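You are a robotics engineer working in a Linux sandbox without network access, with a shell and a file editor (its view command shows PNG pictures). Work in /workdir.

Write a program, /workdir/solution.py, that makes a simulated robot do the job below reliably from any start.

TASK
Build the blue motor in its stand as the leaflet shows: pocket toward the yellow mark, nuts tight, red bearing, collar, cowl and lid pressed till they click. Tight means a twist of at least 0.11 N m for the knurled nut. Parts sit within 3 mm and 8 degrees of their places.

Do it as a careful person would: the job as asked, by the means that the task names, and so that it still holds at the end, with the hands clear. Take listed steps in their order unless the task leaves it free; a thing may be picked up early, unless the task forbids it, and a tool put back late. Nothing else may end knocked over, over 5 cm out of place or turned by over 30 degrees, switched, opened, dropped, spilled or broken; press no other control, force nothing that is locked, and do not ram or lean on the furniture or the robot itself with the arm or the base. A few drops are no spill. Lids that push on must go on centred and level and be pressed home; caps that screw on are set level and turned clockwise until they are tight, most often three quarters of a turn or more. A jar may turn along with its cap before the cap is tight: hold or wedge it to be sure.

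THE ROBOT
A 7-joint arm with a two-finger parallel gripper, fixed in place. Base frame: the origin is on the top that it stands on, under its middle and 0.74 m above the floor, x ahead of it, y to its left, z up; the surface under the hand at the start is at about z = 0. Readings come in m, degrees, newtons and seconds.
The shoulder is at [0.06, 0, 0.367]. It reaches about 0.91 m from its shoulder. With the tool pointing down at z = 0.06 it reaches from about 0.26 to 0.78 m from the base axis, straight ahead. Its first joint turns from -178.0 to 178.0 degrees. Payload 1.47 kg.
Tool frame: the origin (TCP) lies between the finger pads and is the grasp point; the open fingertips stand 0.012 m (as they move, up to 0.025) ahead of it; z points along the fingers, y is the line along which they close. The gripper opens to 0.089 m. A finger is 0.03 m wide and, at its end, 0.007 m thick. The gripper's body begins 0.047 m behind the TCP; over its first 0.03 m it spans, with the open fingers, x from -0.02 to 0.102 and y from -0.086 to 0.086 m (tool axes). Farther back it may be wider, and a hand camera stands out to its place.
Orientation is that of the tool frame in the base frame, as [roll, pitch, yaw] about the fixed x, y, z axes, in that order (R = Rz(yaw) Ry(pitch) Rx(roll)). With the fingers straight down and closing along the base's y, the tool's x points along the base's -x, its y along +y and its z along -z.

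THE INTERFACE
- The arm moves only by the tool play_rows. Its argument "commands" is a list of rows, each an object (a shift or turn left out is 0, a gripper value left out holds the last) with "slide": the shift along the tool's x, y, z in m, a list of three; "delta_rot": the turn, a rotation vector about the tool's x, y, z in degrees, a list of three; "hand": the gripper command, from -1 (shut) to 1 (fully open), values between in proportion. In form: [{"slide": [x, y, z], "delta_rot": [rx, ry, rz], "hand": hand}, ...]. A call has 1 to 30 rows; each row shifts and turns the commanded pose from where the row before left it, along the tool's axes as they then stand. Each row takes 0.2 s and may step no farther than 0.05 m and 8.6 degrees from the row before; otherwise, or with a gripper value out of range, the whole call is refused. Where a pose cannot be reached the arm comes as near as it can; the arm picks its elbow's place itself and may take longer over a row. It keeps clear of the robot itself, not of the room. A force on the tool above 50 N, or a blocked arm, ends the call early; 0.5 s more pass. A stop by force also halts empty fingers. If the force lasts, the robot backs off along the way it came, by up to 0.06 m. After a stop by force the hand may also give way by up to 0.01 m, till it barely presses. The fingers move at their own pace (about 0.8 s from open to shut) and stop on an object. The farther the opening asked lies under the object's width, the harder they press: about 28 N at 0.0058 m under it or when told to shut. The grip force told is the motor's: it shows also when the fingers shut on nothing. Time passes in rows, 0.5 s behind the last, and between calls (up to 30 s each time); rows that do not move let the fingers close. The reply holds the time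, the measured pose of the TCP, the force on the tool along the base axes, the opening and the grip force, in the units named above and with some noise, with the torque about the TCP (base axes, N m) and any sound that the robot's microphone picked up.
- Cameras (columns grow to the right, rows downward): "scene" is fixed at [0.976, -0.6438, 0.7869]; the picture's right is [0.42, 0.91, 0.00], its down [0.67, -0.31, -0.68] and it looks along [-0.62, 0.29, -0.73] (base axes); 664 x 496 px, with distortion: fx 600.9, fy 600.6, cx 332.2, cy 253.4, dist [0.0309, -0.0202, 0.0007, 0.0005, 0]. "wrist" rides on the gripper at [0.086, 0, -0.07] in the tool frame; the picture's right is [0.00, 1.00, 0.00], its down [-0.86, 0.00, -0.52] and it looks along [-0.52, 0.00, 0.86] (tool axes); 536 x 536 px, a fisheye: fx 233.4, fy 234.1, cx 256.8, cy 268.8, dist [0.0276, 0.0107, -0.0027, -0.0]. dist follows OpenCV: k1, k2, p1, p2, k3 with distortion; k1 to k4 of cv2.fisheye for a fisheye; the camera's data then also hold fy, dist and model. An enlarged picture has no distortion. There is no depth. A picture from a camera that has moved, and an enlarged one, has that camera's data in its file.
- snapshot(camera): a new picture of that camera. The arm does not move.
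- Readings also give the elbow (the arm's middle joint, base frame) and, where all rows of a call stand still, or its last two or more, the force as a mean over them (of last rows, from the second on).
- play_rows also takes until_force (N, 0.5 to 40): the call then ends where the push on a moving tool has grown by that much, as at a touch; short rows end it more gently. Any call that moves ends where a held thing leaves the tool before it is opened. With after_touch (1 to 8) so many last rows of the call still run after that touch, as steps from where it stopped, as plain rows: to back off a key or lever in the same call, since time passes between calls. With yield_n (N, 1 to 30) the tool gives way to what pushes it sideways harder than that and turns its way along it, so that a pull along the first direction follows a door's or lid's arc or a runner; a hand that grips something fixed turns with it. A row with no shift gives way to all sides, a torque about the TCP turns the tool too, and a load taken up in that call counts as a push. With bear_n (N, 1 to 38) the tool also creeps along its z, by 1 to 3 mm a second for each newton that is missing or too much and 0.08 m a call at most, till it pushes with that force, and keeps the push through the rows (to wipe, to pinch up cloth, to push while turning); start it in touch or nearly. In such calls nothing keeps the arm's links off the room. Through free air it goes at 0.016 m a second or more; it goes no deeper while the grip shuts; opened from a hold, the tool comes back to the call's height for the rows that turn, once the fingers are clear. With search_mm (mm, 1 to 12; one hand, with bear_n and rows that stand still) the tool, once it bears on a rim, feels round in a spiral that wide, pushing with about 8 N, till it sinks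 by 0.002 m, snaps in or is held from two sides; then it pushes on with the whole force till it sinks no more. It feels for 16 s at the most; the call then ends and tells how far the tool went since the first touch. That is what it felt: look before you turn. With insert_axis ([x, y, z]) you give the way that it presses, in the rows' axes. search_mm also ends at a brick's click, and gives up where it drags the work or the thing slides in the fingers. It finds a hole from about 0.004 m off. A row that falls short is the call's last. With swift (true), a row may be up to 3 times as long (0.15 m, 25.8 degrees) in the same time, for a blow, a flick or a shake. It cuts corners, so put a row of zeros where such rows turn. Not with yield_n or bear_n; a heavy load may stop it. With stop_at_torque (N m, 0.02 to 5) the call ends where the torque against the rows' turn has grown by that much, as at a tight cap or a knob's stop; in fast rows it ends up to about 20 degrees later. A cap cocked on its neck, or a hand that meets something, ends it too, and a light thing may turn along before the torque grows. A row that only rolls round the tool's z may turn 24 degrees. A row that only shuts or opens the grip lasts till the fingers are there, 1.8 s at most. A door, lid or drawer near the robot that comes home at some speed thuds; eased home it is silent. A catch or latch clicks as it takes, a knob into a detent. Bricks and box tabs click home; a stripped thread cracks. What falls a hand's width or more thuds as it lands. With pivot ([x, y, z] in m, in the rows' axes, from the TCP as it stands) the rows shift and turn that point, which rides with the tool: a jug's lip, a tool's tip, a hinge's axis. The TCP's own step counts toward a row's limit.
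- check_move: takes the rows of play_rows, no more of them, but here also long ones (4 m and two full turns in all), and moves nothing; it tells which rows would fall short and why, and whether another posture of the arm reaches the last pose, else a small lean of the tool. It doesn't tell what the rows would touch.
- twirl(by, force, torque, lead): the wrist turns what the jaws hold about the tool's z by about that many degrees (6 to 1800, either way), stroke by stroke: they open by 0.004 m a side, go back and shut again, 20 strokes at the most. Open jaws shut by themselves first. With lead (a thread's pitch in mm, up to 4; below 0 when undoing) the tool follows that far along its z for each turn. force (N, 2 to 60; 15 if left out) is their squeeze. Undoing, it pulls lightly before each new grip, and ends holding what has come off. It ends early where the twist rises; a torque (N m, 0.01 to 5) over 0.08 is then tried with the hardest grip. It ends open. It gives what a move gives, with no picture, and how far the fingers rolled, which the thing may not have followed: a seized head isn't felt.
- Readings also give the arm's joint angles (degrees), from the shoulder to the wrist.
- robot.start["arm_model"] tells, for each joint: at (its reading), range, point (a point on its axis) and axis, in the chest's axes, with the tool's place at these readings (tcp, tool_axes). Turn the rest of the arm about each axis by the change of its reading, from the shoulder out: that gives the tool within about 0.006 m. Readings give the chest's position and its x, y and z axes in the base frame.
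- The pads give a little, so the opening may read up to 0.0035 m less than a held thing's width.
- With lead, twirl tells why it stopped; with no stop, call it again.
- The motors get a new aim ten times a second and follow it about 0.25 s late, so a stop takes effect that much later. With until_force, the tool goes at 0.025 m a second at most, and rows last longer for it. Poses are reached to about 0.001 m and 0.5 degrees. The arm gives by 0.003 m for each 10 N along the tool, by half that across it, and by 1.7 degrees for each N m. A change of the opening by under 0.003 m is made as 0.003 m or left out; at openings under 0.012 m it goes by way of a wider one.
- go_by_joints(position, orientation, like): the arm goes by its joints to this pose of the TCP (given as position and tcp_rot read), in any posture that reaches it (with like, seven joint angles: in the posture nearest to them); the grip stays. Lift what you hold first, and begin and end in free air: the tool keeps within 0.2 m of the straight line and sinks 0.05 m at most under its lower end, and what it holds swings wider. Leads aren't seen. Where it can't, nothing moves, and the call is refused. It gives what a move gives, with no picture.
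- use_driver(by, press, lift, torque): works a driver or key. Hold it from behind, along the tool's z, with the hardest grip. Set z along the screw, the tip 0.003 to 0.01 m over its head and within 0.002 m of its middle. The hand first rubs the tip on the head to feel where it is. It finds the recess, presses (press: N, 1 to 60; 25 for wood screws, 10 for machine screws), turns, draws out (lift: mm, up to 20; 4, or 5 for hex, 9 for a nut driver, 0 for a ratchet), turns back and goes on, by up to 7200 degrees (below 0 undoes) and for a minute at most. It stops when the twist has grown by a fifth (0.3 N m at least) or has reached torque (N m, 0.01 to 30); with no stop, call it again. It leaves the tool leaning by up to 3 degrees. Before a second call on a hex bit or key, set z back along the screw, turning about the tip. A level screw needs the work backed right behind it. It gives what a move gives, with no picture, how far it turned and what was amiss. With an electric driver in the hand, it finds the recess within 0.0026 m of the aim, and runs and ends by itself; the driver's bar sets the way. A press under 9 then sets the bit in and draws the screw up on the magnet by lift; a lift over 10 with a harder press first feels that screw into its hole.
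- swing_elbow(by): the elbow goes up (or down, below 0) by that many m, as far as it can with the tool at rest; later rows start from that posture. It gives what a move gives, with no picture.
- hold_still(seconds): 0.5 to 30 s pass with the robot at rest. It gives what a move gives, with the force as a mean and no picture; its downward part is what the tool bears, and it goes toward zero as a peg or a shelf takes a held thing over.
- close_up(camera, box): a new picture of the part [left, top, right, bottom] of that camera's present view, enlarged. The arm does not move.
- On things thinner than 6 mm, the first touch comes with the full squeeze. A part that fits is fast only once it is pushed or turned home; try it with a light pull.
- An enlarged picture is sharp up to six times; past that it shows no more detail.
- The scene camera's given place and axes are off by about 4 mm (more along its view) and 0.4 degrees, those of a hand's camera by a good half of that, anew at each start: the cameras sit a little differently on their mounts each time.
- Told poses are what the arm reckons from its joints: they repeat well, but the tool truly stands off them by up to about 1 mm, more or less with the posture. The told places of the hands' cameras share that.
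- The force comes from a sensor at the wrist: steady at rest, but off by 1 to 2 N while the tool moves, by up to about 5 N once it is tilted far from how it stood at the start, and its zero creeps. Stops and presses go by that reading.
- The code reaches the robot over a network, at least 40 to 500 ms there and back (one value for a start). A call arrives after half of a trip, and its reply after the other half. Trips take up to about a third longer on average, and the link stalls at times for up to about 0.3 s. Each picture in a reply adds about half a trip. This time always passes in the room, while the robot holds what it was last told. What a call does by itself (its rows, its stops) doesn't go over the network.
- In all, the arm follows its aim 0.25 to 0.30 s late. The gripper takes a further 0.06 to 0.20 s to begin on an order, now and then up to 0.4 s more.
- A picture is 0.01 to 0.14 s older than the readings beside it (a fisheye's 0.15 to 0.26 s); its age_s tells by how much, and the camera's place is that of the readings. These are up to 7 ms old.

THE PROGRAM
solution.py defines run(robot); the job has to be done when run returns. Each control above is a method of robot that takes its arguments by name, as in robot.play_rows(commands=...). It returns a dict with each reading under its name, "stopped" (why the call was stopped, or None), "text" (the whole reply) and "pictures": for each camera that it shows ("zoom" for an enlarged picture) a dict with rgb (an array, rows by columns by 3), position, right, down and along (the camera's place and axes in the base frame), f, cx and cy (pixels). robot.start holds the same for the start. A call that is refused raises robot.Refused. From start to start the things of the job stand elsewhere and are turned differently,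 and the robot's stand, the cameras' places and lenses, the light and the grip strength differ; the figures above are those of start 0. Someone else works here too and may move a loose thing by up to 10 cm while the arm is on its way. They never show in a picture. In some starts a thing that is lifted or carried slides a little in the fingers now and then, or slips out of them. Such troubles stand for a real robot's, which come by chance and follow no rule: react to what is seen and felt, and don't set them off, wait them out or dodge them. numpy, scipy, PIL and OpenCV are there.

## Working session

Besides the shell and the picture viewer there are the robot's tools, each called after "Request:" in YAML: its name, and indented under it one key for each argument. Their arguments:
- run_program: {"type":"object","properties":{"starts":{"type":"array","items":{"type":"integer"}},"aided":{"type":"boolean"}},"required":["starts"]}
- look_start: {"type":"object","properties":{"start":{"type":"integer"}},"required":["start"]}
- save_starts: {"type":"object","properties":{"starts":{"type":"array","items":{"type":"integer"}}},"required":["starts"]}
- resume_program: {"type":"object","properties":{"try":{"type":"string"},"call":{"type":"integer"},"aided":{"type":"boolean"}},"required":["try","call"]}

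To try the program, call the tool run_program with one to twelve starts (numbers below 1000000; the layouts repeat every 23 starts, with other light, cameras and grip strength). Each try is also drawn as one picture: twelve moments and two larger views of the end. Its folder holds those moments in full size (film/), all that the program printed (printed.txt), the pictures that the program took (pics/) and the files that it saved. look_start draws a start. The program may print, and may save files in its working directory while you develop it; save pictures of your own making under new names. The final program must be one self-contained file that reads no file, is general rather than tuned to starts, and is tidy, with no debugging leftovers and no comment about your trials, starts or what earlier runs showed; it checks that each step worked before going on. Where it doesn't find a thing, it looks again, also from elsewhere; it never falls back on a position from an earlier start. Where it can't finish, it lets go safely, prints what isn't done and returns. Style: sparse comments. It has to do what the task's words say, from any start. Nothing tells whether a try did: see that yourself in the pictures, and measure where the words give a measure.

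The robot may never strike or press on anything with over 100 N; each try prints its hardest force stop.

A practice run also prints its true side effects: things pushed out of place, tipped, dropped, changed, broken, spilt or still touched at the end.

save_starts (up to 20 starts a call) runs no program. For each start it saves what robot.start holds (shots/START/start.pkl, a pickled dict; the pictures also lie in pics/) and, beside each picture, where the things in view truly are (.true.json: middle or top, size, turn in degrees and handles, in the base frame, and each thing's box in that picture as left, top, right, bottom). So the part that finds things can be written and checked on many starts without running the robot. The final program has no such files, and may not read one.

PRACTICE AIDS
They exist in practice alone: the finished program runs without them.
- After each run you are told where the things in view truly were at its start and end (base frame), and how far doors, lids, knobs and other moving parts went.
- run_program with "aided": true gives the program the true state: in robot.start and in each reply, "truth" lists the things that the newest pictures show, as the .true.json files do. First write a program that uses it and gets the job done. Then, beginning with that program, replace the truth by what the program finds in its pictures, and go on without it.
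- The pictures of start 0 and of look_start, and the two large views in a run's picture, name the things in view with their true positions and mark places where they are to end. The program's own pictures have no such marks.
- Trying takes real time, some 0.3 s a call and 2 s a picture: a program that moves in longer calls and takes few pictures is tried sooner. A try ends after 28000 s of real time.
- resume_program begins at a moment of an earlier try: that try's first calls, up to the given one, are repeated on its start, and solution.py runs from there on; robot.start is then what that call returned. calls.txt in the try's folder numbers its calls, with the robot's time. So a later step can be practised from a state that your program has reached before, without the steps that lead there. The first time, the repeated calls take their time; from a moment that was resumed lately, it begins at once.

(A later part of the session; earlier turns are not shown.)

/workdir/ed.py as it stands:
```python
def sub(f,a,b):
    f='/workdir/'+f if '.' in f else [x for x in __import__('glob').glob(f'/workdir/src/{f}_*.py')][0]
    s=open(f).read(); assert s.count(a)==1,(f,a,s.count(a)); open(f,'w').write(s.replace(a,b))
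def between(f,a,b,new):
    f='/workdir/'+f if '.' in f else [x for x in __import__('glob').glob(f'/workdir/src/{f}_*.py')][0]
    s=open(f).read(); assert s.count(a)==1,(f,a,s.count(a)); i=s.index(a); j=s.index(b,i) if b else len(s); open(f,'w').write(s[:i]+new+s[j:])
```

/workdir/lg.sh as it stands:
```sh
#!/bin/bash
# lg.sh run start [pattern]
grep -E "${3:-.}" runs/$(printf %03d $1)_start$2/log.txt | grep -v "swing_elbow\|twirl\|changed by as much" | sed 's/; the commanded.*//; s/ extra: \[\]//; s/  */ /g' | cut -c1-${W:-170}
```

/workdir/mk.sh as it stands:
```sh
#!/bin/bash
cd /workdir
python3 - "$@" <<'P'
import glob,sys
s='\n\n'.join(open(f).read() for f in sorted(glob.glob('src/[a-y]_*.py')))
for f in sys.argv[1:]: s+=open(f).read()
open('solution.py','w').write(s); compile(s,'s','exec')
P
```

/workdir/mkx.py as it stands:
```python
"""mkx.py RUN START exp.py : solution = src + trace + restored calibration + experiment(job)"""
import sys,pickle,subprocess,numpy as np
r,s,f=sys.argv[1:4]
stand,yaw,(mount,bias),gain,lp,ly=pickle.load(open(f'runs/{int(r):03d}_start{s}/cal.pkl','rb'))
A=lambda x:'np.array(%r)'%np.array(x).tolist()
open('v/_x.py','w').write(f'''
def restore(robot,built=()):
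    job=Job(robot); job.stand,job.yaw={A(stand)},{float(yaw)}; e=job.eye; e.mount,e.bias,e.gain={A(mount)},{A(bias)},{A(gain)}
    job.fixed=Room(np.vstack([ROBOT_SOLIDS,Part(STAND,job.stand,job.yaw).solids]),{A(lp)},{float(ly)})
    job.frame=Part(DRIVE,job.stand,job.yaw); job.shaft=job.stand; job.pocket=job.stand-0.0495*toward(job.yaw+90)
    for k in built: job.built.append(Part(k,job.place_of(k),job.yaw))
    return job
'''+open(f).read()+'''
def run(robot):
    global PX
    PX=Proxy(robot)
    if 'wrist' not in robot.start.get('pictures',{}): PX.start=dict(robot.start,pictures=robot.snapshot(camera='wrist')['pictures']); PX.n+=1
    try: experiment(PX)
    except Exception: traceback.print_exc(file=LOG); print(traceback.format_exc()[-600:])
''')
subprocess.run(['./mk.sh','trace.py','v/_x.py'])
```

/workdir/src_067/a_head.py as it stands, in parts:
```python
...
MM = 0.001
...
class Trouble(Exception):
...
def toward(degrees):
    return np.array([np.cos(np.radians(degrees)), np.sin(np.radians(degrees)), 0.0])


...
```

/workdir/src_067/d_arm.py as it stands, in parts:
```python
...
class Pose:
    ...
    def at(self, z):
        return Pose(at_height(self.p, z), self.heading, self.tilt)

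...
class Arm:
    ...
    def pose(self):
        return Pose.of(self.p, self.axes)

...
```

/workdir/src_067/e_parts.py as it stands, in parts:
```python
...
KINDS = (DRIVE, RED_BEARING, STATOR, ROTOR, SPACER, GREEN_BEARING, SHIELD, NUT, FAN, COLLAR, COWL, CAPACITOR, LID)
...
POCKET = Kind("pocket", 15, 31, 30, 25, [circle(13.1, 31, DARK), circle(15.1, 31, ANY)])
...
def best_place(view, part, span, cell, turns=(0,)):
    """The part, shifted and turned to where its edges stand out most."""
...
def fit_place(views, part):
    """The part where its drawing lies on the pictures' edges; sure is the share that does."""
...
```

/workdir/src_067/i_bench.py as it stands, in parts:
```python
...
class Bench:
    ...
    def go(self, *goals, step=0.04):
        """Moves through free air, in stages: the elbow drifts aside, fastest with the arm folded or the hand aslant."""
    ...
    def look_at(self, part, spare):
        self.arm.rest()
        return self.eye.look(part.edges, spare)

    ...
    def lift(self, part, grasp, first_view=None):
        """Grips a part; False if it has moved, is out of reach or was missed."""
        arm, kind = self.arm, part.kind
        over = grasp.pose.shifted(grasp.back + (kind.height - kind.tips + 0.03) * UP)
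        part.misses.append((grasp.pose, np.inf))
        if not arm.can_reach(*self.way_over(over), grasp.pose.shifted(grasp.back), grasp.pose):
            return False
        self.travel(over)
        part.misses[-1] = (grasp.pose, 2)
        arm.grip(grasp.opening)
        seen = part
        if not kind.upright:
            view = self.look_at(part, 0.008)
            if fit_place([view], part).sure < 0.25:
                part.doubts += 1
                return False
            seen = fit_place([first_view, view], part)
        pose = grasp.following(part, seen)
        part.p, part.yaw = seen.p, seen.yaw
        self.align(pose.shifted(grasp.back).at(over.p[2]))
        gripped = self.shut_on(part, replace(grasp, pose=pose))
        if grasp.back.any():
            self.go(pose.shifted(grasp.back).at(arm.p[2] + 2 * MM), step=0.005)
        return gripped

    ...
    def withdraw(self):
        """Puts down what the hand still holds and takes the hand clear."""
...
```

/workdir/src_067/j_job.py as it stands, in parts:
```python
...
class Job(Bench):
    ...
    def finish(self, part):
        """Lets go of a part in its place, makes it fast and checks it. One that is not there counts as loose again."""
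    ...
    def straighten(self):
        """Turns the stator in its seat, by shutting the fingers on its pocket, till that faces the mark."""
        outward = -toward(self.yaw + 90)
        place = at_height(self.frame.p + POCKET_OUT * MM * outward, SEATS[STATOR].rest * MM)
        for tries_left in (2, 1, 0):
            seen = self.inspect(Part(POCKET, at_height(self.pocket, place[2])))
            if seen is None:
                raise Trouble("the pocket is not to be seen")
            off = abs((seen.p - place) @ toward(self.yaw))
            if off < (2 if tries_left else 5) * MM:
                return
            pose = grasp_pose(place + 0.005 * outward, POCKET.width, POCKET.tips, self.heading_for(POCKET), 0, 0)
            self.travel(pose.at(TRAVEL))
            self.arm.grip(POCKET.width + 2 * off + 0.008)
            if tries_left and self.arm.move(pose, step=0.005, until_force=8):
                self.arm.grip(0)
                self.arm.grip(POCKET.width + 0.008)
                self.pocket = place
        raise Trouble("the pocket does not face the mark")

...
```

Request:
run_program:
  starts: [1012,1013,1014,1015,1016,1017,1018,1019,1020,1021,1022,1023]

```text
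start 1012: the program ran to its end; ended at 1853 s after 863 calls; force stops 0; side effects: none; picture: runs/067_start1012/film.png
truly, at the start (base frame, m): drive end shield middle [0.232, -0.139, 0.04], turned 130.0 degrees; blue motor stator middle [0.117, -0.186, 0.025], turned -27.0 degrees; cage rotor middle [0.388, -0.349, 0.064], turned -56.0 degrees; bearing spacer middle [0.622, -0.367, 0.004], turned -162.0 degrees; green sealed bearing middle [0.708, -0.28, 0.004], turned 99.0 degrees; fan end shield middle [0.7, -0.354, 0.009], turned -89.0 degrees; cooling fan middle [0.468, -0.056, 0.006], turned -32.0 degrees; little yellow capacitor middle [0.503, -0.25, 0.022], turned 134.0 degrees; red sealed bearing middle [0.46, -0.371, 0.004], turned -106.0 degrees; knurled nut middle [0.487, -0.313, 0.007], turned -172.0 degrees; knurled nut middle [0.277, -0.411, 0.007], turned 16.0 degrees; knurled nut middle [0.532, -0.424, 0.007], turned -74.0 degrees; knurled nut middle [0.141, -0.415, 0.007], turned -118.0 degrees; fan collar middle [0.323, -0.165, 0.004], turned 43.0 degrees; blue fan cowl middle [0.571, -0.299, 0.018], turned -66.0 degrees; pocket lid middle [0.285, -0.31, 0.009], turned 15.0 degrees
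truly, at the end (base frame, m): drive end shield middle [0.4, -0.226, 0.08], turned 90.0 degrees; blue motor stator middle [0.4, -0.242, 0.074], turned 0.0 degrees; fan end shield middle [0.401, -0.225, 0.105], turned -89.0 degrees; cooling fan middle [0.4, -0.225, 0.121], turned -24.0 degrees; knurled nut middle [0.427, -0.199, 0.114], turned 175.0 degrees; knurled nut middle [0.374, -0.252, 0.114], turned 63.0 degrees; knurled nut middle [0.374, -0.199, 0.114], turned -63.0 degrees; knurled nut middle [0.427, -0.252, 0.114], turned -66.0 degrees; blue fan cowl middle [0.401, -0.225, 0.125], turned -35.0 degrees; pocket lid middle [0.4, -0.275, 0.092], turned -22.0 degrees; rotor rest middle [0.56, -0.165, 0.024], turned 0.0 degrees; leaflet middle [0.363, 0.099, 0.133], turned -3.0 degrees
built 16 calls 863 real 1280 cpu 48

start 1013: the program ran to its end; ended at 2046 s after 856 calls; force stops 0; side effects: none; picture: runs/067_start1013/film.png
truly, at the start (base frame, m): drive end shield middle [0.248, 0.329, 0.04], turned -115.0 degrees; blue motor stator middle [0.382, -0.002, 0.025], turned -70.0 degrees; cage rotor middle [0.535, 0.299, 0.064], turned -135.0 degrees; bearing spacer middle [0.415, 0.51, 0.004], turned 18.0 degrees; green sealed bearing middle [0.586, 0.249, 0.004], turned 111.0 degrees; fan end shield middle [0.674, 0.287, 0.009], turned 154.0 degrees; cooling fan middle [0.639, 0.411, 0.006], turned 28.0 degrees; little yellow capacitor middle [0.299, 0.231, 0.022], turned -153.0 degrees; red sealed bearing middle [0.474, 0.079, 0.004], turned 107.0 degrees; knurled nut middle [0.399, 0.182, 0.007], turned -144.0 degrees; knurled nut middle [0.419, 0.132, 0.007], turned 115.0 degrees; knurled nut middle [0.553,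 0.148, 0.007], turned 109.0 degrees; knurled nut middle [0.596, 0.374, 0.007], turned -155.0 degrees; fan collar middle [0.489, 0.197, 0.004], turned 4.0 degrees; blue fan cowl middle [0.749, 0.368, 0.018], turned 97.0 degrees; pocket lid middle [0.421, 0.394, 0.009], turned 56.0 degrees
truly, at the end (base frame, m): drive end shield middle [0.442, 0.265, 0.08], turned -135.0 degrees; blue motor stator middle [0.454, 0.254, 0.074], turned 45.0 degrees; fan end shield middle [0.442, 0.266, 0.105], turned 134.0 degrees; cooling fan middle [0.442, 0.266, 0.121], turned 36.0 degrees; knurled nut middle [0.443, 0.303, 0.114], turned -155.0 degrees; knurled nut middle [0.442, 0.228, 0.114], turned 121.0 degrees; knurled nut middle [0.405, 0.265, 0.114], turned 106.0 degrees; knurled nut middle [0.48, 0.265, 0.114], turned -176.0 degrees; blue fan cowl middle [0.442, 0.266, 0.125], turned 115.0 degrees; pocket lid middle [0.477, 0.231, 0.092], turned -37.0 degrees; rotor rest middle [0.513, 0.421, 0.024], turned 45.0 degrees; leaflet middle [0.191, 0.492, 0.133], turned 45.0 degrees
built 16 calls 856 real 1341 cpu 44

start 1014: the program ran to its end; ended at 2139 s after 959 calls; force stops 0; side effects: none; picture: runs/067_start1014/film.png
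truly, at the start (base frame, m): drive end shield middle [0.271, -0.004, 0.04], turned -160.0 degrees; blue motor stator middle [0.427, 0.263, 0.025], turned -92.0 degrees; cage rotor middle [0.541, -0.052, 0.064], turned 136.0 degrees; bearing spacer middle [0.552, 0.05, 0.004], turned -159.0 degrees; green sealed bearing middle [0.795, 0.095, 0.004], turned 133.0 degrees; fan end shield middle [0.875, 0.134, 0.009], turned -105.0 degrees; cooling fan middle [0.809, -0.026, 0.006], turned 105.0 degrees; little yellow capacitor middle [0.429, 0.144, 0.022], turned 42.0 degrees; red sealed bearing middle [0.624, 0.238, 0.004], turned 63.0 degrees; knurled nut middle [0.272, 0.204, 0.007], turned -53.0 degrees; knurled nut middle [0.35, -0.049, 0.007], turned 79.0 degrees; knurled nut middle [0.712, -0.06, 0.007], turned -102.0 degrees; knurled nut middle [0.461, 0.024, 0.007], turned 55.0 degrees; fan collar middle [0.789, 0.051, 0.004], turned 69.0 degrees; blue fan cowl middle [0.655, 0.021, 0.018], turned 153.0 degrees; pocket lid middle [0.292, 0.137, 0.009], turned -21.0 degrees
truly, at the end (base frame, m): drive end shield middle [0.551, 0.126, 0.08], turned -90.0 degrees; blue motor stator middle [0.55, 0.109, 0.074], turned 0.0 degrees; fan end shield middle [0.551, 0.126, 0.105], turned -90.0 degrees; cooling fan middle [0.551, 0.126, 0.121], turned 111.0 degrees; knurled nut middle [0.577, 0.099, 0.114], turned -126.0 degrees; knurled nut middle [0.524, 0.152, 0.114], turned 60.0 degrees; knurled nut middle [0.524, 0.099, 0.114], turned -112.0 degrees; knurled nut middle [0.577, 0.152, 0.114], turned -12.0 degrees; blue fan cowl middle [0.551, 0.126, 0.125], turned 152.0 degrees; pocket lid middle [0.55, 0.077, 0.092], turned -142.0 degrees; rotor rest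 middle [0.71, 0.185, 0.024], turned 0.0 degrees; leaflet middle [0.546, 0.433, 0.133], turned -7.0 degrees
built 16 calls 959 real 1444 cpu 56

start 1015: the program ran to its end; ended at 2056 s after 956 calls; force stops 0; side effects: none; picture: runs/067_start1015/film.png
truly, at the start (base frame, m): drive end shield middle [-0.007, -0.348, 0.04], turned -79.0 degrees; blue motor stator middle [0.091, -0.186, 0.025], turned 123.0 degrees; cage rotor middle [0.373, -0.363, 0.064], turned -163.0 degrees; bearing spacer middle [0.209, -0.302, 0.004], turned 49.0 degrees; green sealed bearing middle [0.228, -0.341, 0.004], turned 50.0 degrees; fan end shield middle [0.209, -0.636, 0.009], turned -132.0 degrees; cooling fan middle [0.238, -0.543, 0.006], turned 37.0 degrees; little yellow capacitor middle [0.168, -0.233, 0.022], turned 5.0 degrees; red sealed bearing middle [0.135, -0.556, 0.004], turned 114.0 degrees; knurled nut middle [0.019, -0.527, 0.007], turned -86.0 degrees; knurled nut middle [0.103, -0.514, 0.007], turned -41.0 degrees; knurled nut middle [0.452, -0.7, 0.007], turned 25.0 degrees; knurled nut middle [0.104, -0.596, 0.007], turned -151.0 degrees; fan collar middle [0.268, -0.323, 0.004], turned 144.0 degrees; blue fan cowl middle [0.408, -0.595, 0.018], turned 55.0 degrees; pocket lid middle [0.244, -0.255, 0.009], turned 65.0 degrees
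truly, at the end (base frame, m): drive end shield middle [0.159, -0.406, 0.08], turned -45.0 degrees; blue motor stator middle [0.147, -0.418, 0.074], turned -46.0 degrees; fan end shield middle [0.16, -0.406, 0.105], turned -136.0 degrees; cooling fan middle [0.16, -0.406, 0.121], turned 64.0 degrees; knurled nut middle [0.122, -0.406, 0.114], turned -53.0 degrees; knurled nut middle [0.197, -0.407, 0.114], turned -68.0 degrees; knurled nut middle [0.159, -0.444, 0.114], turned 5.0 degrees; knurled nut middle [0.16, -0.369, 0.114], turned -141.0 degrees; blue fan cowl middle [0.16, -0.406, 0.125], turned 69.0 degrees; pocket lid middle [0.124, -0.44, 0.092], turned -15.0 degrees; rotor rest middle [0.315, -0.477, 0.024], turned -45.0 degrees; leaflet middle [0.392, -0.139, 0.133], turned -45.0 degrees
built 16 calls 956 real 1389 cpu 92

start 1016: the program ran to its end; ended at 1890 s after 856 calls; force stops 0; side effects: none; picture: runs/067_start1016/film.png
truly, at the start (base frame, m): drive end shield middle [0.422, 0.187, 0.04], turned 160.0 degrees; blue motor stator middle [0.183, 0.248, 0.025], turned 51.0 degrees; cage rotor middle [0.734, 0.526, 0.064], turned -83.0 degrees; bearing spacer middle [0.54, 0.534, 0.004], turned 85.0 degrees; green sealed bearing middle [0.269, 0.254, 0.004], turned -140.0 degrees; fan end shield middle [0.644, 0.469, 0.009], turned 179.0 degrees; cooling fan middle [0.314, 0.498, 0.006], turned 146.0 degrees; little yellow capacitor middle [0.278, 0.385, 0.022], turned 82.0 degrees; red sealed bearing middle [0.547, 0.248, 0.004], turned 107.0 degrees; knurled nut middle [0.205, 0.452, 0.007], turned 121.0 degrees; knurled nut middle [0.383, 0.081, 0.007], turned -142.0 degrees; knurled nut middle [0.497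, 0.228, 0.007], turned 65.0 degrees; knurled nut middle [0.307, 0.224, 0.007], turned -168.0 degrees; fan collar middle [0.599, 0.577, 0.004], turned -119.0 degrees; blue fan cowl middle [0.471, 0.389, 0.018], turned 69.0 degrees; pocket lid middle [0.472, 0.281, 0.009], turned -168.0 degrees
truly, at the end (base frame, m): drive end shield middle [0.371, 0.336, 0.08], turned -135.0 degrees; blue motor stator middle [0.383, 0.325, 0.074], turned 45.0 degrees; fan end shield middle [0.371, 0.337, 0.105], turned -135.0 degrees; cooling fan middle [0.371, 0.337, 0.121], turned 131.0 degrees; knurled nut middle [0.334, 0.336, 0.114], turned 60.0 degrees; knurled nut middle [0.409, 0.336, 0.114], turned -138.0 degrees; knurled nut middle [0.371, 0.299, 0.114], turned 64.0 degrees; knurled nut middle [0.371, 0.374, 0.114], turned 168.0 degrees; blue fan cowl middle [0.371, 0.337, 0.125], turned 72.0 degrees; pocket lid middle [0.406, 0.302, 0.092], turned 133.0 degrees; rotor rest middle [0.442, 0.491, 0.024], turned 45.0 degrees; leaflet middle [0.13, 0.572, 0.133], turned 49.0 degrees
built 16 calls 856 real 1270 cpu 43

start 1017: the program ran to its end; ended at 2069 s after 956 calls; force stops 0; side effects: none; picture: runs/067_start1017/film.png
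truly, at the start (base frame, m): drive end shield middle [0.369, -0.338, 0.04], turned -38.0 degrees; blue motor stator middle [0.234, -0.317, 0.025], turned 85.0 degrees; cage rotor middle [0.339, -0.152, 0.064], turned -6.0 degrees; bearing spacer middle [0.597, -0.277, 0.004], turned -138.0 degrees; green sealed bearing middle [0.769, -0.179, 0.004], turned 89.0 degrees; fan end shield middle [0.722, -0.373, 0.009], turned 177.0 degrees; cooling fan middle [0.661, -0.269, 0.006], turned -165.0 degrees; little yellow capacitor middle [0.327, -0.255, 0.022], turned 59.0 degrees; red sealed bearing middle [0.56, -0.075, 0.004], turned 79.0 degrees; knurled nut middle [0.076, -0.316, 0.007], turned 156.0 degrees; knurled nut middle [0.228, -0.163, 0.007], turned 155.0 degrees; knurled nut middle [0.514, -0.349, 0.007], turned -121.0 degrees; knurled nut middle [0.243, -0.427, 0.007], turned -40.0 degrees; fan collar middle [0.372, -0.222, 0.004], turned -26.0 degrees; blue fan cowl middle [0.839, -0.244, 0.018], turned 27.0 degrees; pocket lid middle [0.529, -0.128, 0.009], turned 115.0 degrees
truly, at the end (base frame, m): drive end shield middle [0.45, -0.225, 0.08], turned 0.0 degrees; blue motor stator middle [0.45, -0.241, 0.074], turned -1.0 degrees; fan end shield middle [0.45, -0.224, 0.105], turned -90.0 degrees; cooling fan middle [0.45, -0.225, 0.121], turned -141.0 degrees; knurled nut middle [0.476, -0.251, 0.114], turned -146.0 degrees; knurled nut middle [0.423, -0.251, 0.114], turned -176.0 degrees; knurled nut middle [0.476, -0.198, 0.114], turned -133.0 degrees; knurled nut middle [0.423, -0.198, 0.114], turned -8.0 degrees; blue fan cowl middle [0.45, -0.224, 0.125], turned 44.0 degrees; pocket lid middle [0.449, -0.274, 0.092], turned 0.0 degrees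; rotor rest middle [0.61, -0.165, 0.024], turned 0.0 degrees; leaflet middle [0.544, 0.077, 0.133], turned 1.0 degrees
built 16 calls 956 real 1360 cpu 59

start 1018: the program ran to its end; ended at 2128 s after 987 calls; force stops 0; side effects: none; picture: runs/067_start1018/film.png
truly, at the start (base frame, m): drive end shield middle [0.3, 0.063, 0.04], turned -145.0 degrees; blue motor stator middle [0.178, 0.053, 0.025], turned 42.0 degrees; cage rotor middle [0.197, 0.151, 0.064], turned -138.0 degrees; bearing spacer middle [0.285, 0.229, 0.004], turned -64.0 degrees; green sealed bearing middle [0.456, 0.128, 0.004], turned 6.0 degrees; fan end shield middle [0.595, 0.362, 0.009], turned -134.0 degrees; cooling fan middle [0.698, 0.424, 0.006], turned 107.0 degrees; little yellow capacitor middle [0.531, 0.424, 0.022], turned 87.0 degrees; red sealed bearing middle [0.257, 0.002, 0.004], turned 58.0 degrees; knurled nut middle [0.23, 0.094, 0.007], turned 23.0 degrees; knurled nut middle [0.283, -0.056, 0.007], turned 95.0 degrees; knurled nut middle [0.369, 0.032, 0.007], turned -48.0 degrees; knurled nut middle [0.301, 0.296, 0.007], turned -27.0 degrees; fan collar middle [0.507, 0.175, 0.004], turned 164.0 degrees; blue fan cowl middle [0.587, 0.511, 0.018], turned -49.0 degrees; pocket lid middle [0.382, -0.045, 0.009], turned -62.0 degrees
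truly, at the end (base frame, m): drive end shield middle [0.371, 0.195, 0.08], turned -135.0 degrees; blue motor stator middle [0.383, 0.183, 0.074], turned 44.0 degrees; fan end shield middle [0.371, 0.196, 0.105], turned -135.0 degrees; cooling fan middle [0.371, 0.195, 0.121], turned 116.0 degrees; knurled nut middle [0.334, 0.195, 0.114], turned 20.0 degrees; knurled nut middle [0.409, 0.195, 0.114], turned 119.0 degrees; knurled nut middle [0.371, 0.158, 0.114], turned -26.0 degrees; knurled nut middle [0.371, 0.233, 0.114], turned -90.0 degrees; blue fan cowl middle [0.371, 0.196, 0.125], turned -50.0 degrees; pocket lid middle [0.405, 0.16, 0.092], turned -98.0 degrees; rotor rest middle [0.442, 0.35, 0.024], turned 45.0 degrees; leaflet middle [0.212, 0.46, 0.133], turned 40.0 degrees
built 16 calls 987 real 1430 cpu 52

start 1019: the program ran to its end; ended at 2008 s after 1035 calls; force stops 0; side effects: none; picture: runs/067_start1019/film.png
truly, at the start (base frame, m): drive end shield middle [0.366, -0.022, 0.04], turned 180.0 degrees; blue motor stator middle [0.24, -0.113, 0.025], turned 3.0 degrees; cage rotor middle [0.512, -0.1, 0.07], turned -5.0 degrees; bearing spacer middle [0.67, -0.194, 0.004], turned -133.0 degrees; green sealed bearing middle [0.852, -0.127, 0.004], turned -45.0 degrees; fan end shield middle [0.778, -0.055, 0.009], turned 66.0 degrees; cooling fan middle [0.467, 0.028, 0.006], turned -178.0 degrees; little yellow capacitor middle [0.51, -0.249, 0.022], turned 120.0 degrees; red sealed bearing middle [0.356, -0.163, 0.004], turned -142.0 degrees; knurled nut middle [0.279, -0.009, 0.007], turned -28.0 degrees; knurled nut middle [0.561, -0.259, 0.007], turned -129.0 degrees; knurled nut middle [0.388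, -0.315, 0.007], turned -15.0 degrees; knurled nut middle [0.432, -0.199, 0.007], turned -94.0 degrees; fan collar middle [0.718, -0.32, 0.004], turned -22.0 degrees; blue fan cowl middle [0.637, -0.266, 0.018], turned -157.0 degrees; pocket lid middle [0.371, -0.233, 0.009], turned -76.0 degrees
truly, at the end (base frame, m): drive end shield middle [0.45, -0.125, 0.08], turned 180.0 degrees; blue motor stator middle [0.45, -0.141, 0.074], turned -1.0 degrees; fan end shield middle [0.451, -0.124, 0.105], turned 89.0 degrees; cooling fan middle [0.45, -0.124, 0.121], turned 178.0 degrees; knurled nut middle [0.477, -0.151, 0.114], turned -52.0 degrees; knurled nut middle [0.424, -0.151, 0.114], turned -118.0 degrees; knurled nut middle [0.424, -0.098, 0.114], turned -27.0 degrees; knurled nut middle [0.477, -0.098, 0.114], turned -100.0 degrees; blue fan cowl middle [0.451, -0.124, 0.125], turned -132.0 degrees; pocket lid middle [0.45, -0.174, 0.092], turned -129.0 degrees; rotor rest middle [0.61, -0.065, 0.024], turned 0.0 degrees; leaflet middle [0.39, 0.213, 0.133], turned 0.0 degrees
built 16 calls 1035 real 1346 cpu 71

start 1020: the program ran to its end; ended at 645 s after 349 calls; force stops 0; side effects: none; picture: runs/067_start1020/film.png
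truly, at the start (base frame, m): drive end shield middle [0.396, 0.126, 0.04], turned 43.0 degrees; blue motor stator middle [0.198, 0.176, 0.025], turned 68.0 degrees; cage rotor middle [0.401, 0.499, 0.064], turned 63.0 degrees; bearing spacer middle [0.67, 0.298, 0.004], turned -70.0 degrees; green sealed bearing middle [0.599, 0.426, 0.004], turned -166.0 degrees; fan end shield middle [0.474, 0.197, 0.009], turned -23.0 degrees; cooling fan middle [0.542, 0.376, 0.006], turned -177.0 degrees; little yellow capacitor middle [0.208, 0.304, 0.022], turned 92.0 degrees; red sealed bearing middle [0.278, 0.043, 0.004], turned -148.0 degrees; knurled nut middle [0.354, 0.228, 0.007], turned 41.0 degrees; knurled nut middle [0.609, 0.236, 0.007], turned -26.0 degrees; knurled nut middle [0.516, 0.125, 0.007], turned -120.0 degrees; knurled nut middle [0.279, 0.426, 0.007], turned -46.0 degrees; fan collar middle [0.355, 0.388, 0.004], turned -142.0 degrees; blue fan cowl middle [0.741, 0.41, 0.018], turned 131.0 degrees; pocket lid middle [0.283, 0.303, 0.009], turned 71.0 degrees
truly, at the end (base frame, m): drive end shield middle [0.442, 0.337, 0.08], turned 45.0 degrees; blue motor stator middle [0.455, 0.326, 0.074], turned 51.0 degrees; cage rotor middle [0.442, 0.337, 0.074], turned 86.0 degrees; fan end shield middle [0.442, 0.336, 0.105], turned -45.0 degrees; cooling fan middle [0.542, 0.376, 0.006], turned -177.0 degrees; little yellow capacitor middle [0.208, 0.304, 0.022], turned 92.0 degrees; knurled nut middle [0.354, 0.228, 0.007], turned 41.0 degrees; knurled nut middle [0.609, 0.236, 0.007], turned -26.0 degrees; knurled nut middle [0.516, 0.125, 0.007], turned -120.0 degrees; knurled nut middle [0.279, 0.426, 0.007], turned -46.0 degrees; fan collar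 middle [0.355, 0.388, 0.004], turned -142.0 degrees; blue fan cowl middle [0.741, 0.41, 0.018], turned 131.0 degrees; pocket lid middle [0.283, 0.303, 0.009], turned 71.0 degrees; rotor rest middle [0.513, 0.491, 0.024], turned 45.0 degrees; leaflet middle [0.204, 0.572, 0.133], turned 51.0 degrees
Stopped: the pocket is not to be seen. Not done: fan end shield, knurled nut, fan, collar, cowl, capacitor, lid
built 7 calls 349 real 463 cpu 30

start 1021: the program ran to its end; ended at 1972 s after 908 calls; force stops 0; side effects: none; picture: runs/067_start1021/film.png
truly, at the start (base frame, m): drive end shield middle [0.209, -0.246, 0.04], turned 144.0 degrees; blue motor stator middle [0.38, -0.263, 0.025], turned -180.0 degrees; cage rotor middle [0.471, -0.282, 0.064], turned 0.0 degrees; bearing spacer middle [0.637, -0.255, 0.004], turned -103.0 degrees; green sealed bearing middle [0.456, -0.209, 0.004], turned 103.0 degrees; fan end shield middle [0.766, -0.27, 0.009], turned 53.0 degrees; cooling fan middle [0.825, -0.042, 0.006], turned 162.0 degrees; little yellow capacitor middle [0.311, -0.146, 0.022], turned 3.0 degrees; red sealed bearing middle [0.49, 0.025, 0.004], turned -6.0 degrees; knurled nut middle [0.347, 0.06, 0.007], turned 54.0 degrees; knurled nut middle [0.495, -0.214, 0.007], turned 86.0 degrees; knurled nut middle [0.398, -0.106, 0.007], turned -119.0 degrees; knurled nut middle [0.606, -0.308, 0.007], turned 160.0 degrees; fan collar middle [0.548, -0.28, 0.004], turned -3.0 degrees; blue fan cowl middle [0.631, -0.183, 0.018], turned 176.0 degrees; pocket lid middle [0.399, 0.003, 0.009], turned 43.0 degrees
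truly, at the end (base frame, m): drive end shield middle [0.5, -0.125, 0.08], turned -180.0 degrees; blue motor stator middle [0.501, -0.141, 0.074], turned 0.0 degrees; fan end shield middle [0.501, -0.125, 0.105], turned 91.0 degrees; cooling fan middle [0.501, -0.125, 0.121], turned 164.0 degrees; knurled nut middle [0.527, -0.151, 0.114], turned 8.0 degrees; knurled nut middle [0.527, -0.098, 0.114], turned 76.0 degrees; knurled nut middle [0.474, -0.152, 0.114], turned -89.0 degrees; knurled nut middle [0.474, -0.099, 0.114], turned 165.0 degrees; blue fan cowl middle [0.501, -0.124, 0.125], turned -166.0 degrees; pocket lid middle [0.501, -0.174, 0.093], turned -47.0 degrees; rotor rest middle [0.66, -0.065, 0.024], turned 0.0 degrees; leaflet middle [0.519, 0.194, 0.133], turned -1.0 degrees
built 16 calls 908 real 1423 cpu 65

start 1022: the program ran to its end; ended at 1986 s after 971 calls; force stops 0; side effects: none; picture: runs/067_start1022/film.png
truly, at the start (base frame, m): drive end shield middle [0.244, -0.387, 0.04], turned 150.0 degrees; blue motor stator middle [0.127, -0.331, 0.025], turned -87.0 degrees; cage rotor middle [0.426, -0.212, 0.064], turned -37.0 degrees; bearing spacer middle [0.405, -0.508, 0.004], turned 40.0 degrees; green sealed bearing middle [0.434, -0.474, 0.004], turned 70.0 degrees; fan end shield middle [0.658, -0.528, 0.009], turned 62.0 degrees; cooling fan middle [0.543, -0.607, 0.006], turned -75.0 degrees; little yellow capacitor middle [0.403, -0.404, 0.022], turned 146.0 degrees; red sealed bearing middle [0.343, -0.175, 0.004], turned 92.0 degrees; knurled nut middle [0.295, -0.154, 0.007], turned -138.0 degrees; knurled nut middle [0.397, -0.256, 0.007], turned 45.0 degrees; knurled nut middle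 [0.193, -0.264, 0.007], turned -47.0 degrees; knurled nut middle [0.286, -0.455, 0.007], turned -57.0 degrees; fan collar middle [0.579, -0.408, 0.004], turned 63.0 degrees; blue fan cowl middle [0.321, -0.52, 0.018], turned 80.0 degrees; pocket lid middle [0.232, -0.286, 0.009], turned 153.0 degrees
truly, at the end (base frame, m): drive end shield middle [0.337, -0.301, 0.08], turned 135.0 degrees; blue motor stator middle [0.325, -0.313, 0.074], turned -45.0 degrees; fan end shield middle [0.337, -0.301, 0.105], turned 45.0 degrees; cooling fan middle [0.337, -0.3, 0.121], turned -68.0 degrees; knurled nut middle [0.336, -0.263, 0.114], turned 67.0 degrees; knurled nut middle [0.374, -0.301, 0.114], turned -8.0 degrees; knurled nut middle [0.299, -0.301, 0.114], turned -54.0 degrees; knurled nut middle [0.337, -0.338, 0.114], turned -116.0 degrees; blue fan cowl middle [0.337, -0.301, 0.125], turned 97.0 degrees; pocket lid middle [0.303, -0.336, 0.093], turned 107.0 degrees; rotor rest middle [0.492, -0.371, 0.024], turned -45.0 degrees; leaflet middle [0.616, -0.108, 0.133], turned -45.0 degrees
built 16 calls 971 real 1335 cpu 66

start 1023: the program ran to its end; ended at 1938 s after 897 calls; force stops 0; side effects: none; picture: runs/067_start1023/film.png
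truly, at the start (base frame, m): drive end shield middle [0.232, -0.117, 0.04], turned 49.0 degrees; blue motor stator middle [0.464, 0.093, 0.025], turned 126.0 degrees; cage rotor middle [0.587, -0.096, 0.064], turned -2.0 degrees; bearing spacer middle [0.349, 0.122, 0.004], turned 53.0 degrees; green sealed bearing middle [0.685, -0.108, 0.004], turned 19.0 degrees; fan end shield middle [0.762, -0.026, 0.009], turned 87.0 degrees; cooling fan middle [0.757, -0.136, 0.006], turned -31.0 degrees; little yellow capacitor middle [0.506, -0.053, 0.022], turned -62.0 degrees; red sealed bearing middle [0.467, -0.126, 0.004], turned -143.0 degrees; knurled nut middle [0.431, -0.044, 0.007], turned 37.0 degrees; knurled nut middle [0.639, -0.004, 0.007], turned -69.0 degrees; knurled nut middle [0.317, -0.038, 0.007], turned -175.0 degrees; knurled nut middle [0.64, 0.159, 0.007], turned 130.0 degrees; fan collar middle [0.383, -0.126, 0.004], turned -169.0 degrees; blue fan cowl middle [0.895, -0.098, 0.018], turned 104.0 degrees; pocket lid middle [0.275, 0.097, 0.009], turned -14.0 degrees
truly, at the end (base frame, m): drive end shield middle [0.55, 0.025, 0.08], turned 90.0 degrees; blue motor stator middle [0.551, 0.008, 0.074], turned 0.0 degrees; fan end shield middle [0.551, 0.025, 0.105], turned 89.0 degrees; cooling fan middle [0.55, 0.025, 0.121], turned -21.0 degrees; knurled nut middle [0.524, -0.002, 0.114], turned 26.0 degrees; knurled nut middle [0.577, 0.051, 0.114], turned -120.0 degrees; knurled nut middle [0.577, -0.002, 0.114], turned 168.0 degrees; knurled nut middle [0.524, 0.051, 0.114], turned 82.0 degrees; blue fan cowl middle [0.551, 0.025, 0.125], turned 111.0 degrees; pocket lid middle [0.55, -0.025, 0.093], turned -128.0 degrees; rotor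 rest middle [0.71, 0.085, 0.024], turned 0.0 degrees; leaflet middle [0.659, 0.33, 0.133], turned -5.0 degrees
built 16 calls 897 real 1319 cpu 47
```

```bash
cd /workdir && W=150 ./lg.sh 67 1020 "locate|bear|DONE|\*" | tail -22; grep -h "locate pocket" runs/06[07]_start*/log.txt | sed -E 's/.*\[ *([-0-9.]+) .*q ([0-9.]+).*/\1:\2/' | tr '\n' ' '
```

```text
[235] bear 8 yield_n foot [ 0.5 -0.6 10.4] w 7.6 [-0.1, 0.29, -0.01]
[240] locate rotor [-0.6 -0.1 10. ] yaw 0.1 q 0.95 
[240] DONE rotor t 416 shaft [-0.6 -0.1 0. ]
[265] bear 5 yield_n foot [ -0.6 -0.1 113.9] w 14.8 [0.25, 0.22, 1.26]
[266] bear 8 search_mm foot [ 1.7 1.3 90.3] w 14.8 [-0.75, -0.47, 8.52]
[267] bear 5 yield_n foot [ 0.9 1.4 90.5] w 14.8 [0.95, 0.39, 5.71]
[272] locate spacer [ 1. 0.8 90. ] yaw 0.1 q 1.00 
[272] DONE spacer t 494 shaft [1. 0.7 0. ]
[277] measure green bearing [175.3 -47.2 0. ] 0.96 
[289] lift green bearing [175.3 -47.1 0. ] cost 0.0 tilt 0 roll 0 w 22.0 [-0. 0. 27.4] 
[300] bear 5 yield_n foot [ 0.8 0.7 116.6] w 22.0 [0.15, 0.61, 1.41]
[301] bear 8 search_mm foot [ 4.6 0.4 96.7] w 22.0 [-0.55, -0.98, 8.55]
[302] bear 5 yield_n foot [ 4.7 0.2 96.7] w 22.0 [-1.48, -0.59, 5.3]
[307] locate green bearing [ 0.5 0.5 97. ] yaw 0.1 q 0.78 
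[307] DONE green bearing t 572 shaft [1. 0.7 0. ]
[333] bear 8 yield_n foot [-0. 0.2 96.2] w 64.0 [0.12, 0.68, 1.53]
[338] locate fan end shield [ 0.5 0.4 96. ] yaw -0.4 q 0.92 
[342] locate pocket [ 3.9 -47.9 49. ] yaw -0.4 q 0.43 
[345] locate pocket [ 4. -48.1 49. ] yaw -0.4 q 0.42 
[348] locate pocket [ 4. -48.4 49. ] yaw -0.4 q 0.46 
 return step(*args)
 r=f(s,*a,**k); after(s,r,*a,**k); return r
0.8:1.00 0.8:1.00 0.3:1.00 1.:1.00 0.8:0.98 0.9:1.00 -0.6:1.00 0.7:1.00 0.6:1.00 -0.9:1.00 -0.6:1.00 0.:1.00 -0.7:1.00 -0.5:1.00 0.2:1.00 -0.6:1.00 -0.1:1.00 0.2:1.00 0.2:1.00 -1.:1.00 -0.6:1.00 0.2:1.00 1.1:1.00 1.2:1.00 1.4:1.00 0.9:1.00 0.8:1.00 1.:1.00 -0.7:1.00 -0.6:1.00 -0.5:1.00 0.6:1.00 0.8:1.00 0.7:1.00 -0.3:1.00 -0.1:1.00 0.:0.99 0.8:1.00 0.8:1.00 0.1:1.00 -1.2:1.00 -0.7:1.00 -0.2:1.00 2.6:1.00 0.4:1.00 0.7:1.00 0.5:1.00 -0.6:1.00 -0.4:0.99 0.2:1.00 -1.2:1.00 0.5:0.99 0.1:1.00 0.3:1.00 0.4:1.00 -0.5:1.00 -0.8:1.00 3.9:0.43 4.:0.42 4.:0.46 1.4:1.00 1.2:1.00 1.:1.00 0.6:0.98 0.8:1.00 1.6:1.00 -0.2:0.98 -0.1:1.00 0.2:1.00 
```

```bash
cd /workdir && cat > v/e1.py <<'E'
from ed import *
sub('j','''            if seen is None:
                raise Trouble("the pocket is not to be seen")
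            off = abs((seen.p - place) @ toward(self.yaw))
''','''            off = abs((seen.p - place) @ toward(self.yaw)) if seen else 0.012
''')
sub('j','''        view = self.look_at(part, 0.008)
        return fit_place([view], best_place(view, part, 4 * MM, 0.75 * MM, range(-12, 13, 3))), view
''','''        play = (12 if kind is POCKET else 4) * MM
        view = self.look_at(part, play + 0.004)
        return fit_place([view], best_place(view, part, play, 0.75 * MM, range(-12, 13, 3))), view
''')
E
PYTHONPATH=. python3 v/e1.py; cat > v/x15.py <<'E'
def experiment(robot):
    job=restore(robot,KINDS[:7]); job.go(job.arm.pose.at(0.3)); job.finish(job.built[-1]); job.withdraw()
E
python3 mkx.py 67 1020 v/x15.py; grep -h "search_mm foot" runs/0[456][0-9]_start*/log.txt | sed -E 's/.* w ([0-9]+)\..*/\1/' | sort -n | uniq -c | tr '\n' ';'; ls runs/0[456][0-9]_start*/log.txt | wc -l
```

```text
      5 7;      7 14;     62 15;     46 16;      8 21;      2 22;     16 29;     14 30;      1 42;      2 43;      4 44;     18 56;      2 57;      6 63;      3 79;149
```

Request:
resume_program:
  try: "067_start1020"
  call: 338
  aided: true

```text
start 1020: the program ran to its end; ended at 660 s after 18 calls; force stops 0; side effects: none; picture: runs/068_start1020/film.png
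truly, at the start (base frame, m): drive end shield middle [0.396, 0.126, 0.04], turned 43.0 degrees; blue motor stator middle [0.198, 0.176, 0.025], turned 68.0 degrees; cage rotor middle [0.401, 0.499, 0.064], turned 63.0 degrees; bearing spacer middle [0.67, 0.298, 0.004], turned -70.0 degrees; green sealed bearing middle [0.599, 0.426, 0.004], turned -166.0 degrees; fan end shield middle [0.474, 0.197, 0.009], turned -23.0 degrees; cooling fan middle [0.542, 0.376, 0.006], turned -177.0 degrees; little yellow capacitor middle [0.208, 0.304, 0.022], turned 92.0 degrees; red sealed bearing middle [0.278, 0.043, 0.004], turned -148.0 degrees; knurled nut middle [0.354, 0.228, 0.007], turned 41.0 degrees; knurled nut middle [0.609, 0.236, 0.007], turned -26.0 degrees; knurled nut middle [0.516, 0.125, 0.007], turned -120.0 degrees; knurled nut middle [0.279, 0.426, 0.007], turned -46.0 degrees; fan collar middle [0.355, 0.388, 0.004], turned -142.0 degrees; blue fan cowl middle [0.741, 0.41, 0.018], turned 131.0 degrees; pocket lid middle [0.283, 0.303, 0.009], turned 71.0 degrees
truly, at the end (base frame, m): drive end shield middle [0.442, 0.336, 0.08], turned 45.0 degrees; blue motor stator middle [0.454, 0.325, 0.074], turned 47.0 degrees; cage rotor middle [0.442, 0.337, 0.074], turned 86.0 degrees; fan end shield middle [0.442, 0.336, 0.105], turned -47.0 degrees; cooling fan middle [0.542, 0.376, 0.006], turned -177.0 degrees; little yellow capacitor middle [0.208, 0.304, 0.022], turned 92.0 degrees; knurled nut middle [0.354, 0.228, 0.007], turned 41.0 degrees; knurled nut middle [0.609, 0.236, 0.007], turned -26.0 degrees; knurled nut middle [0.516, 0.125, 0.007], turned -120.0 degrees; knurled nut middle [0.279, 0.426, 0.007], turned -46.0 degrees; fan collar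 middle [0.355, 0.388, 0.004], turned -142.0 degrees; blue fan cowl middle [0.741, 0.41, 0.018], turned 131.0 degrees; pocket lid middle [0.283, 0.303, 0.009], turned 71.0 degrees; rotor rest middle [0.513, 0.491, 0.024], turned 45.0 degrees; leaflet middle [0.204, 0.572, 0.133], turned 51.0 degrees
```

```bash
cd /workdir && W=150 ./lg.sh 68 1020 "locate|bear|DONE|\*" | tail
```

```text
[5] locate fan end shield [ 0.4 0.3 96. ] yaw -0.4 q 0.91 TRUE [ 0.9 0.6 105. ] z[0.096, 0.113] tilt0 yaw-45.0
[9] locate pocket [ 6. -48.2 49. ] yaw -0.4 q 1.00 
[17] locate pocket [ 1.6 -48. 49. ] yaw -0.4 q 1.00 
[17] DONE fan end shield t 658 shaft [1. 0.5 0. ]
```

```bash
cd /workdir && cp -r src src_069 && ./mk.sh trace.py stress.py
```

```text
(no output)
```

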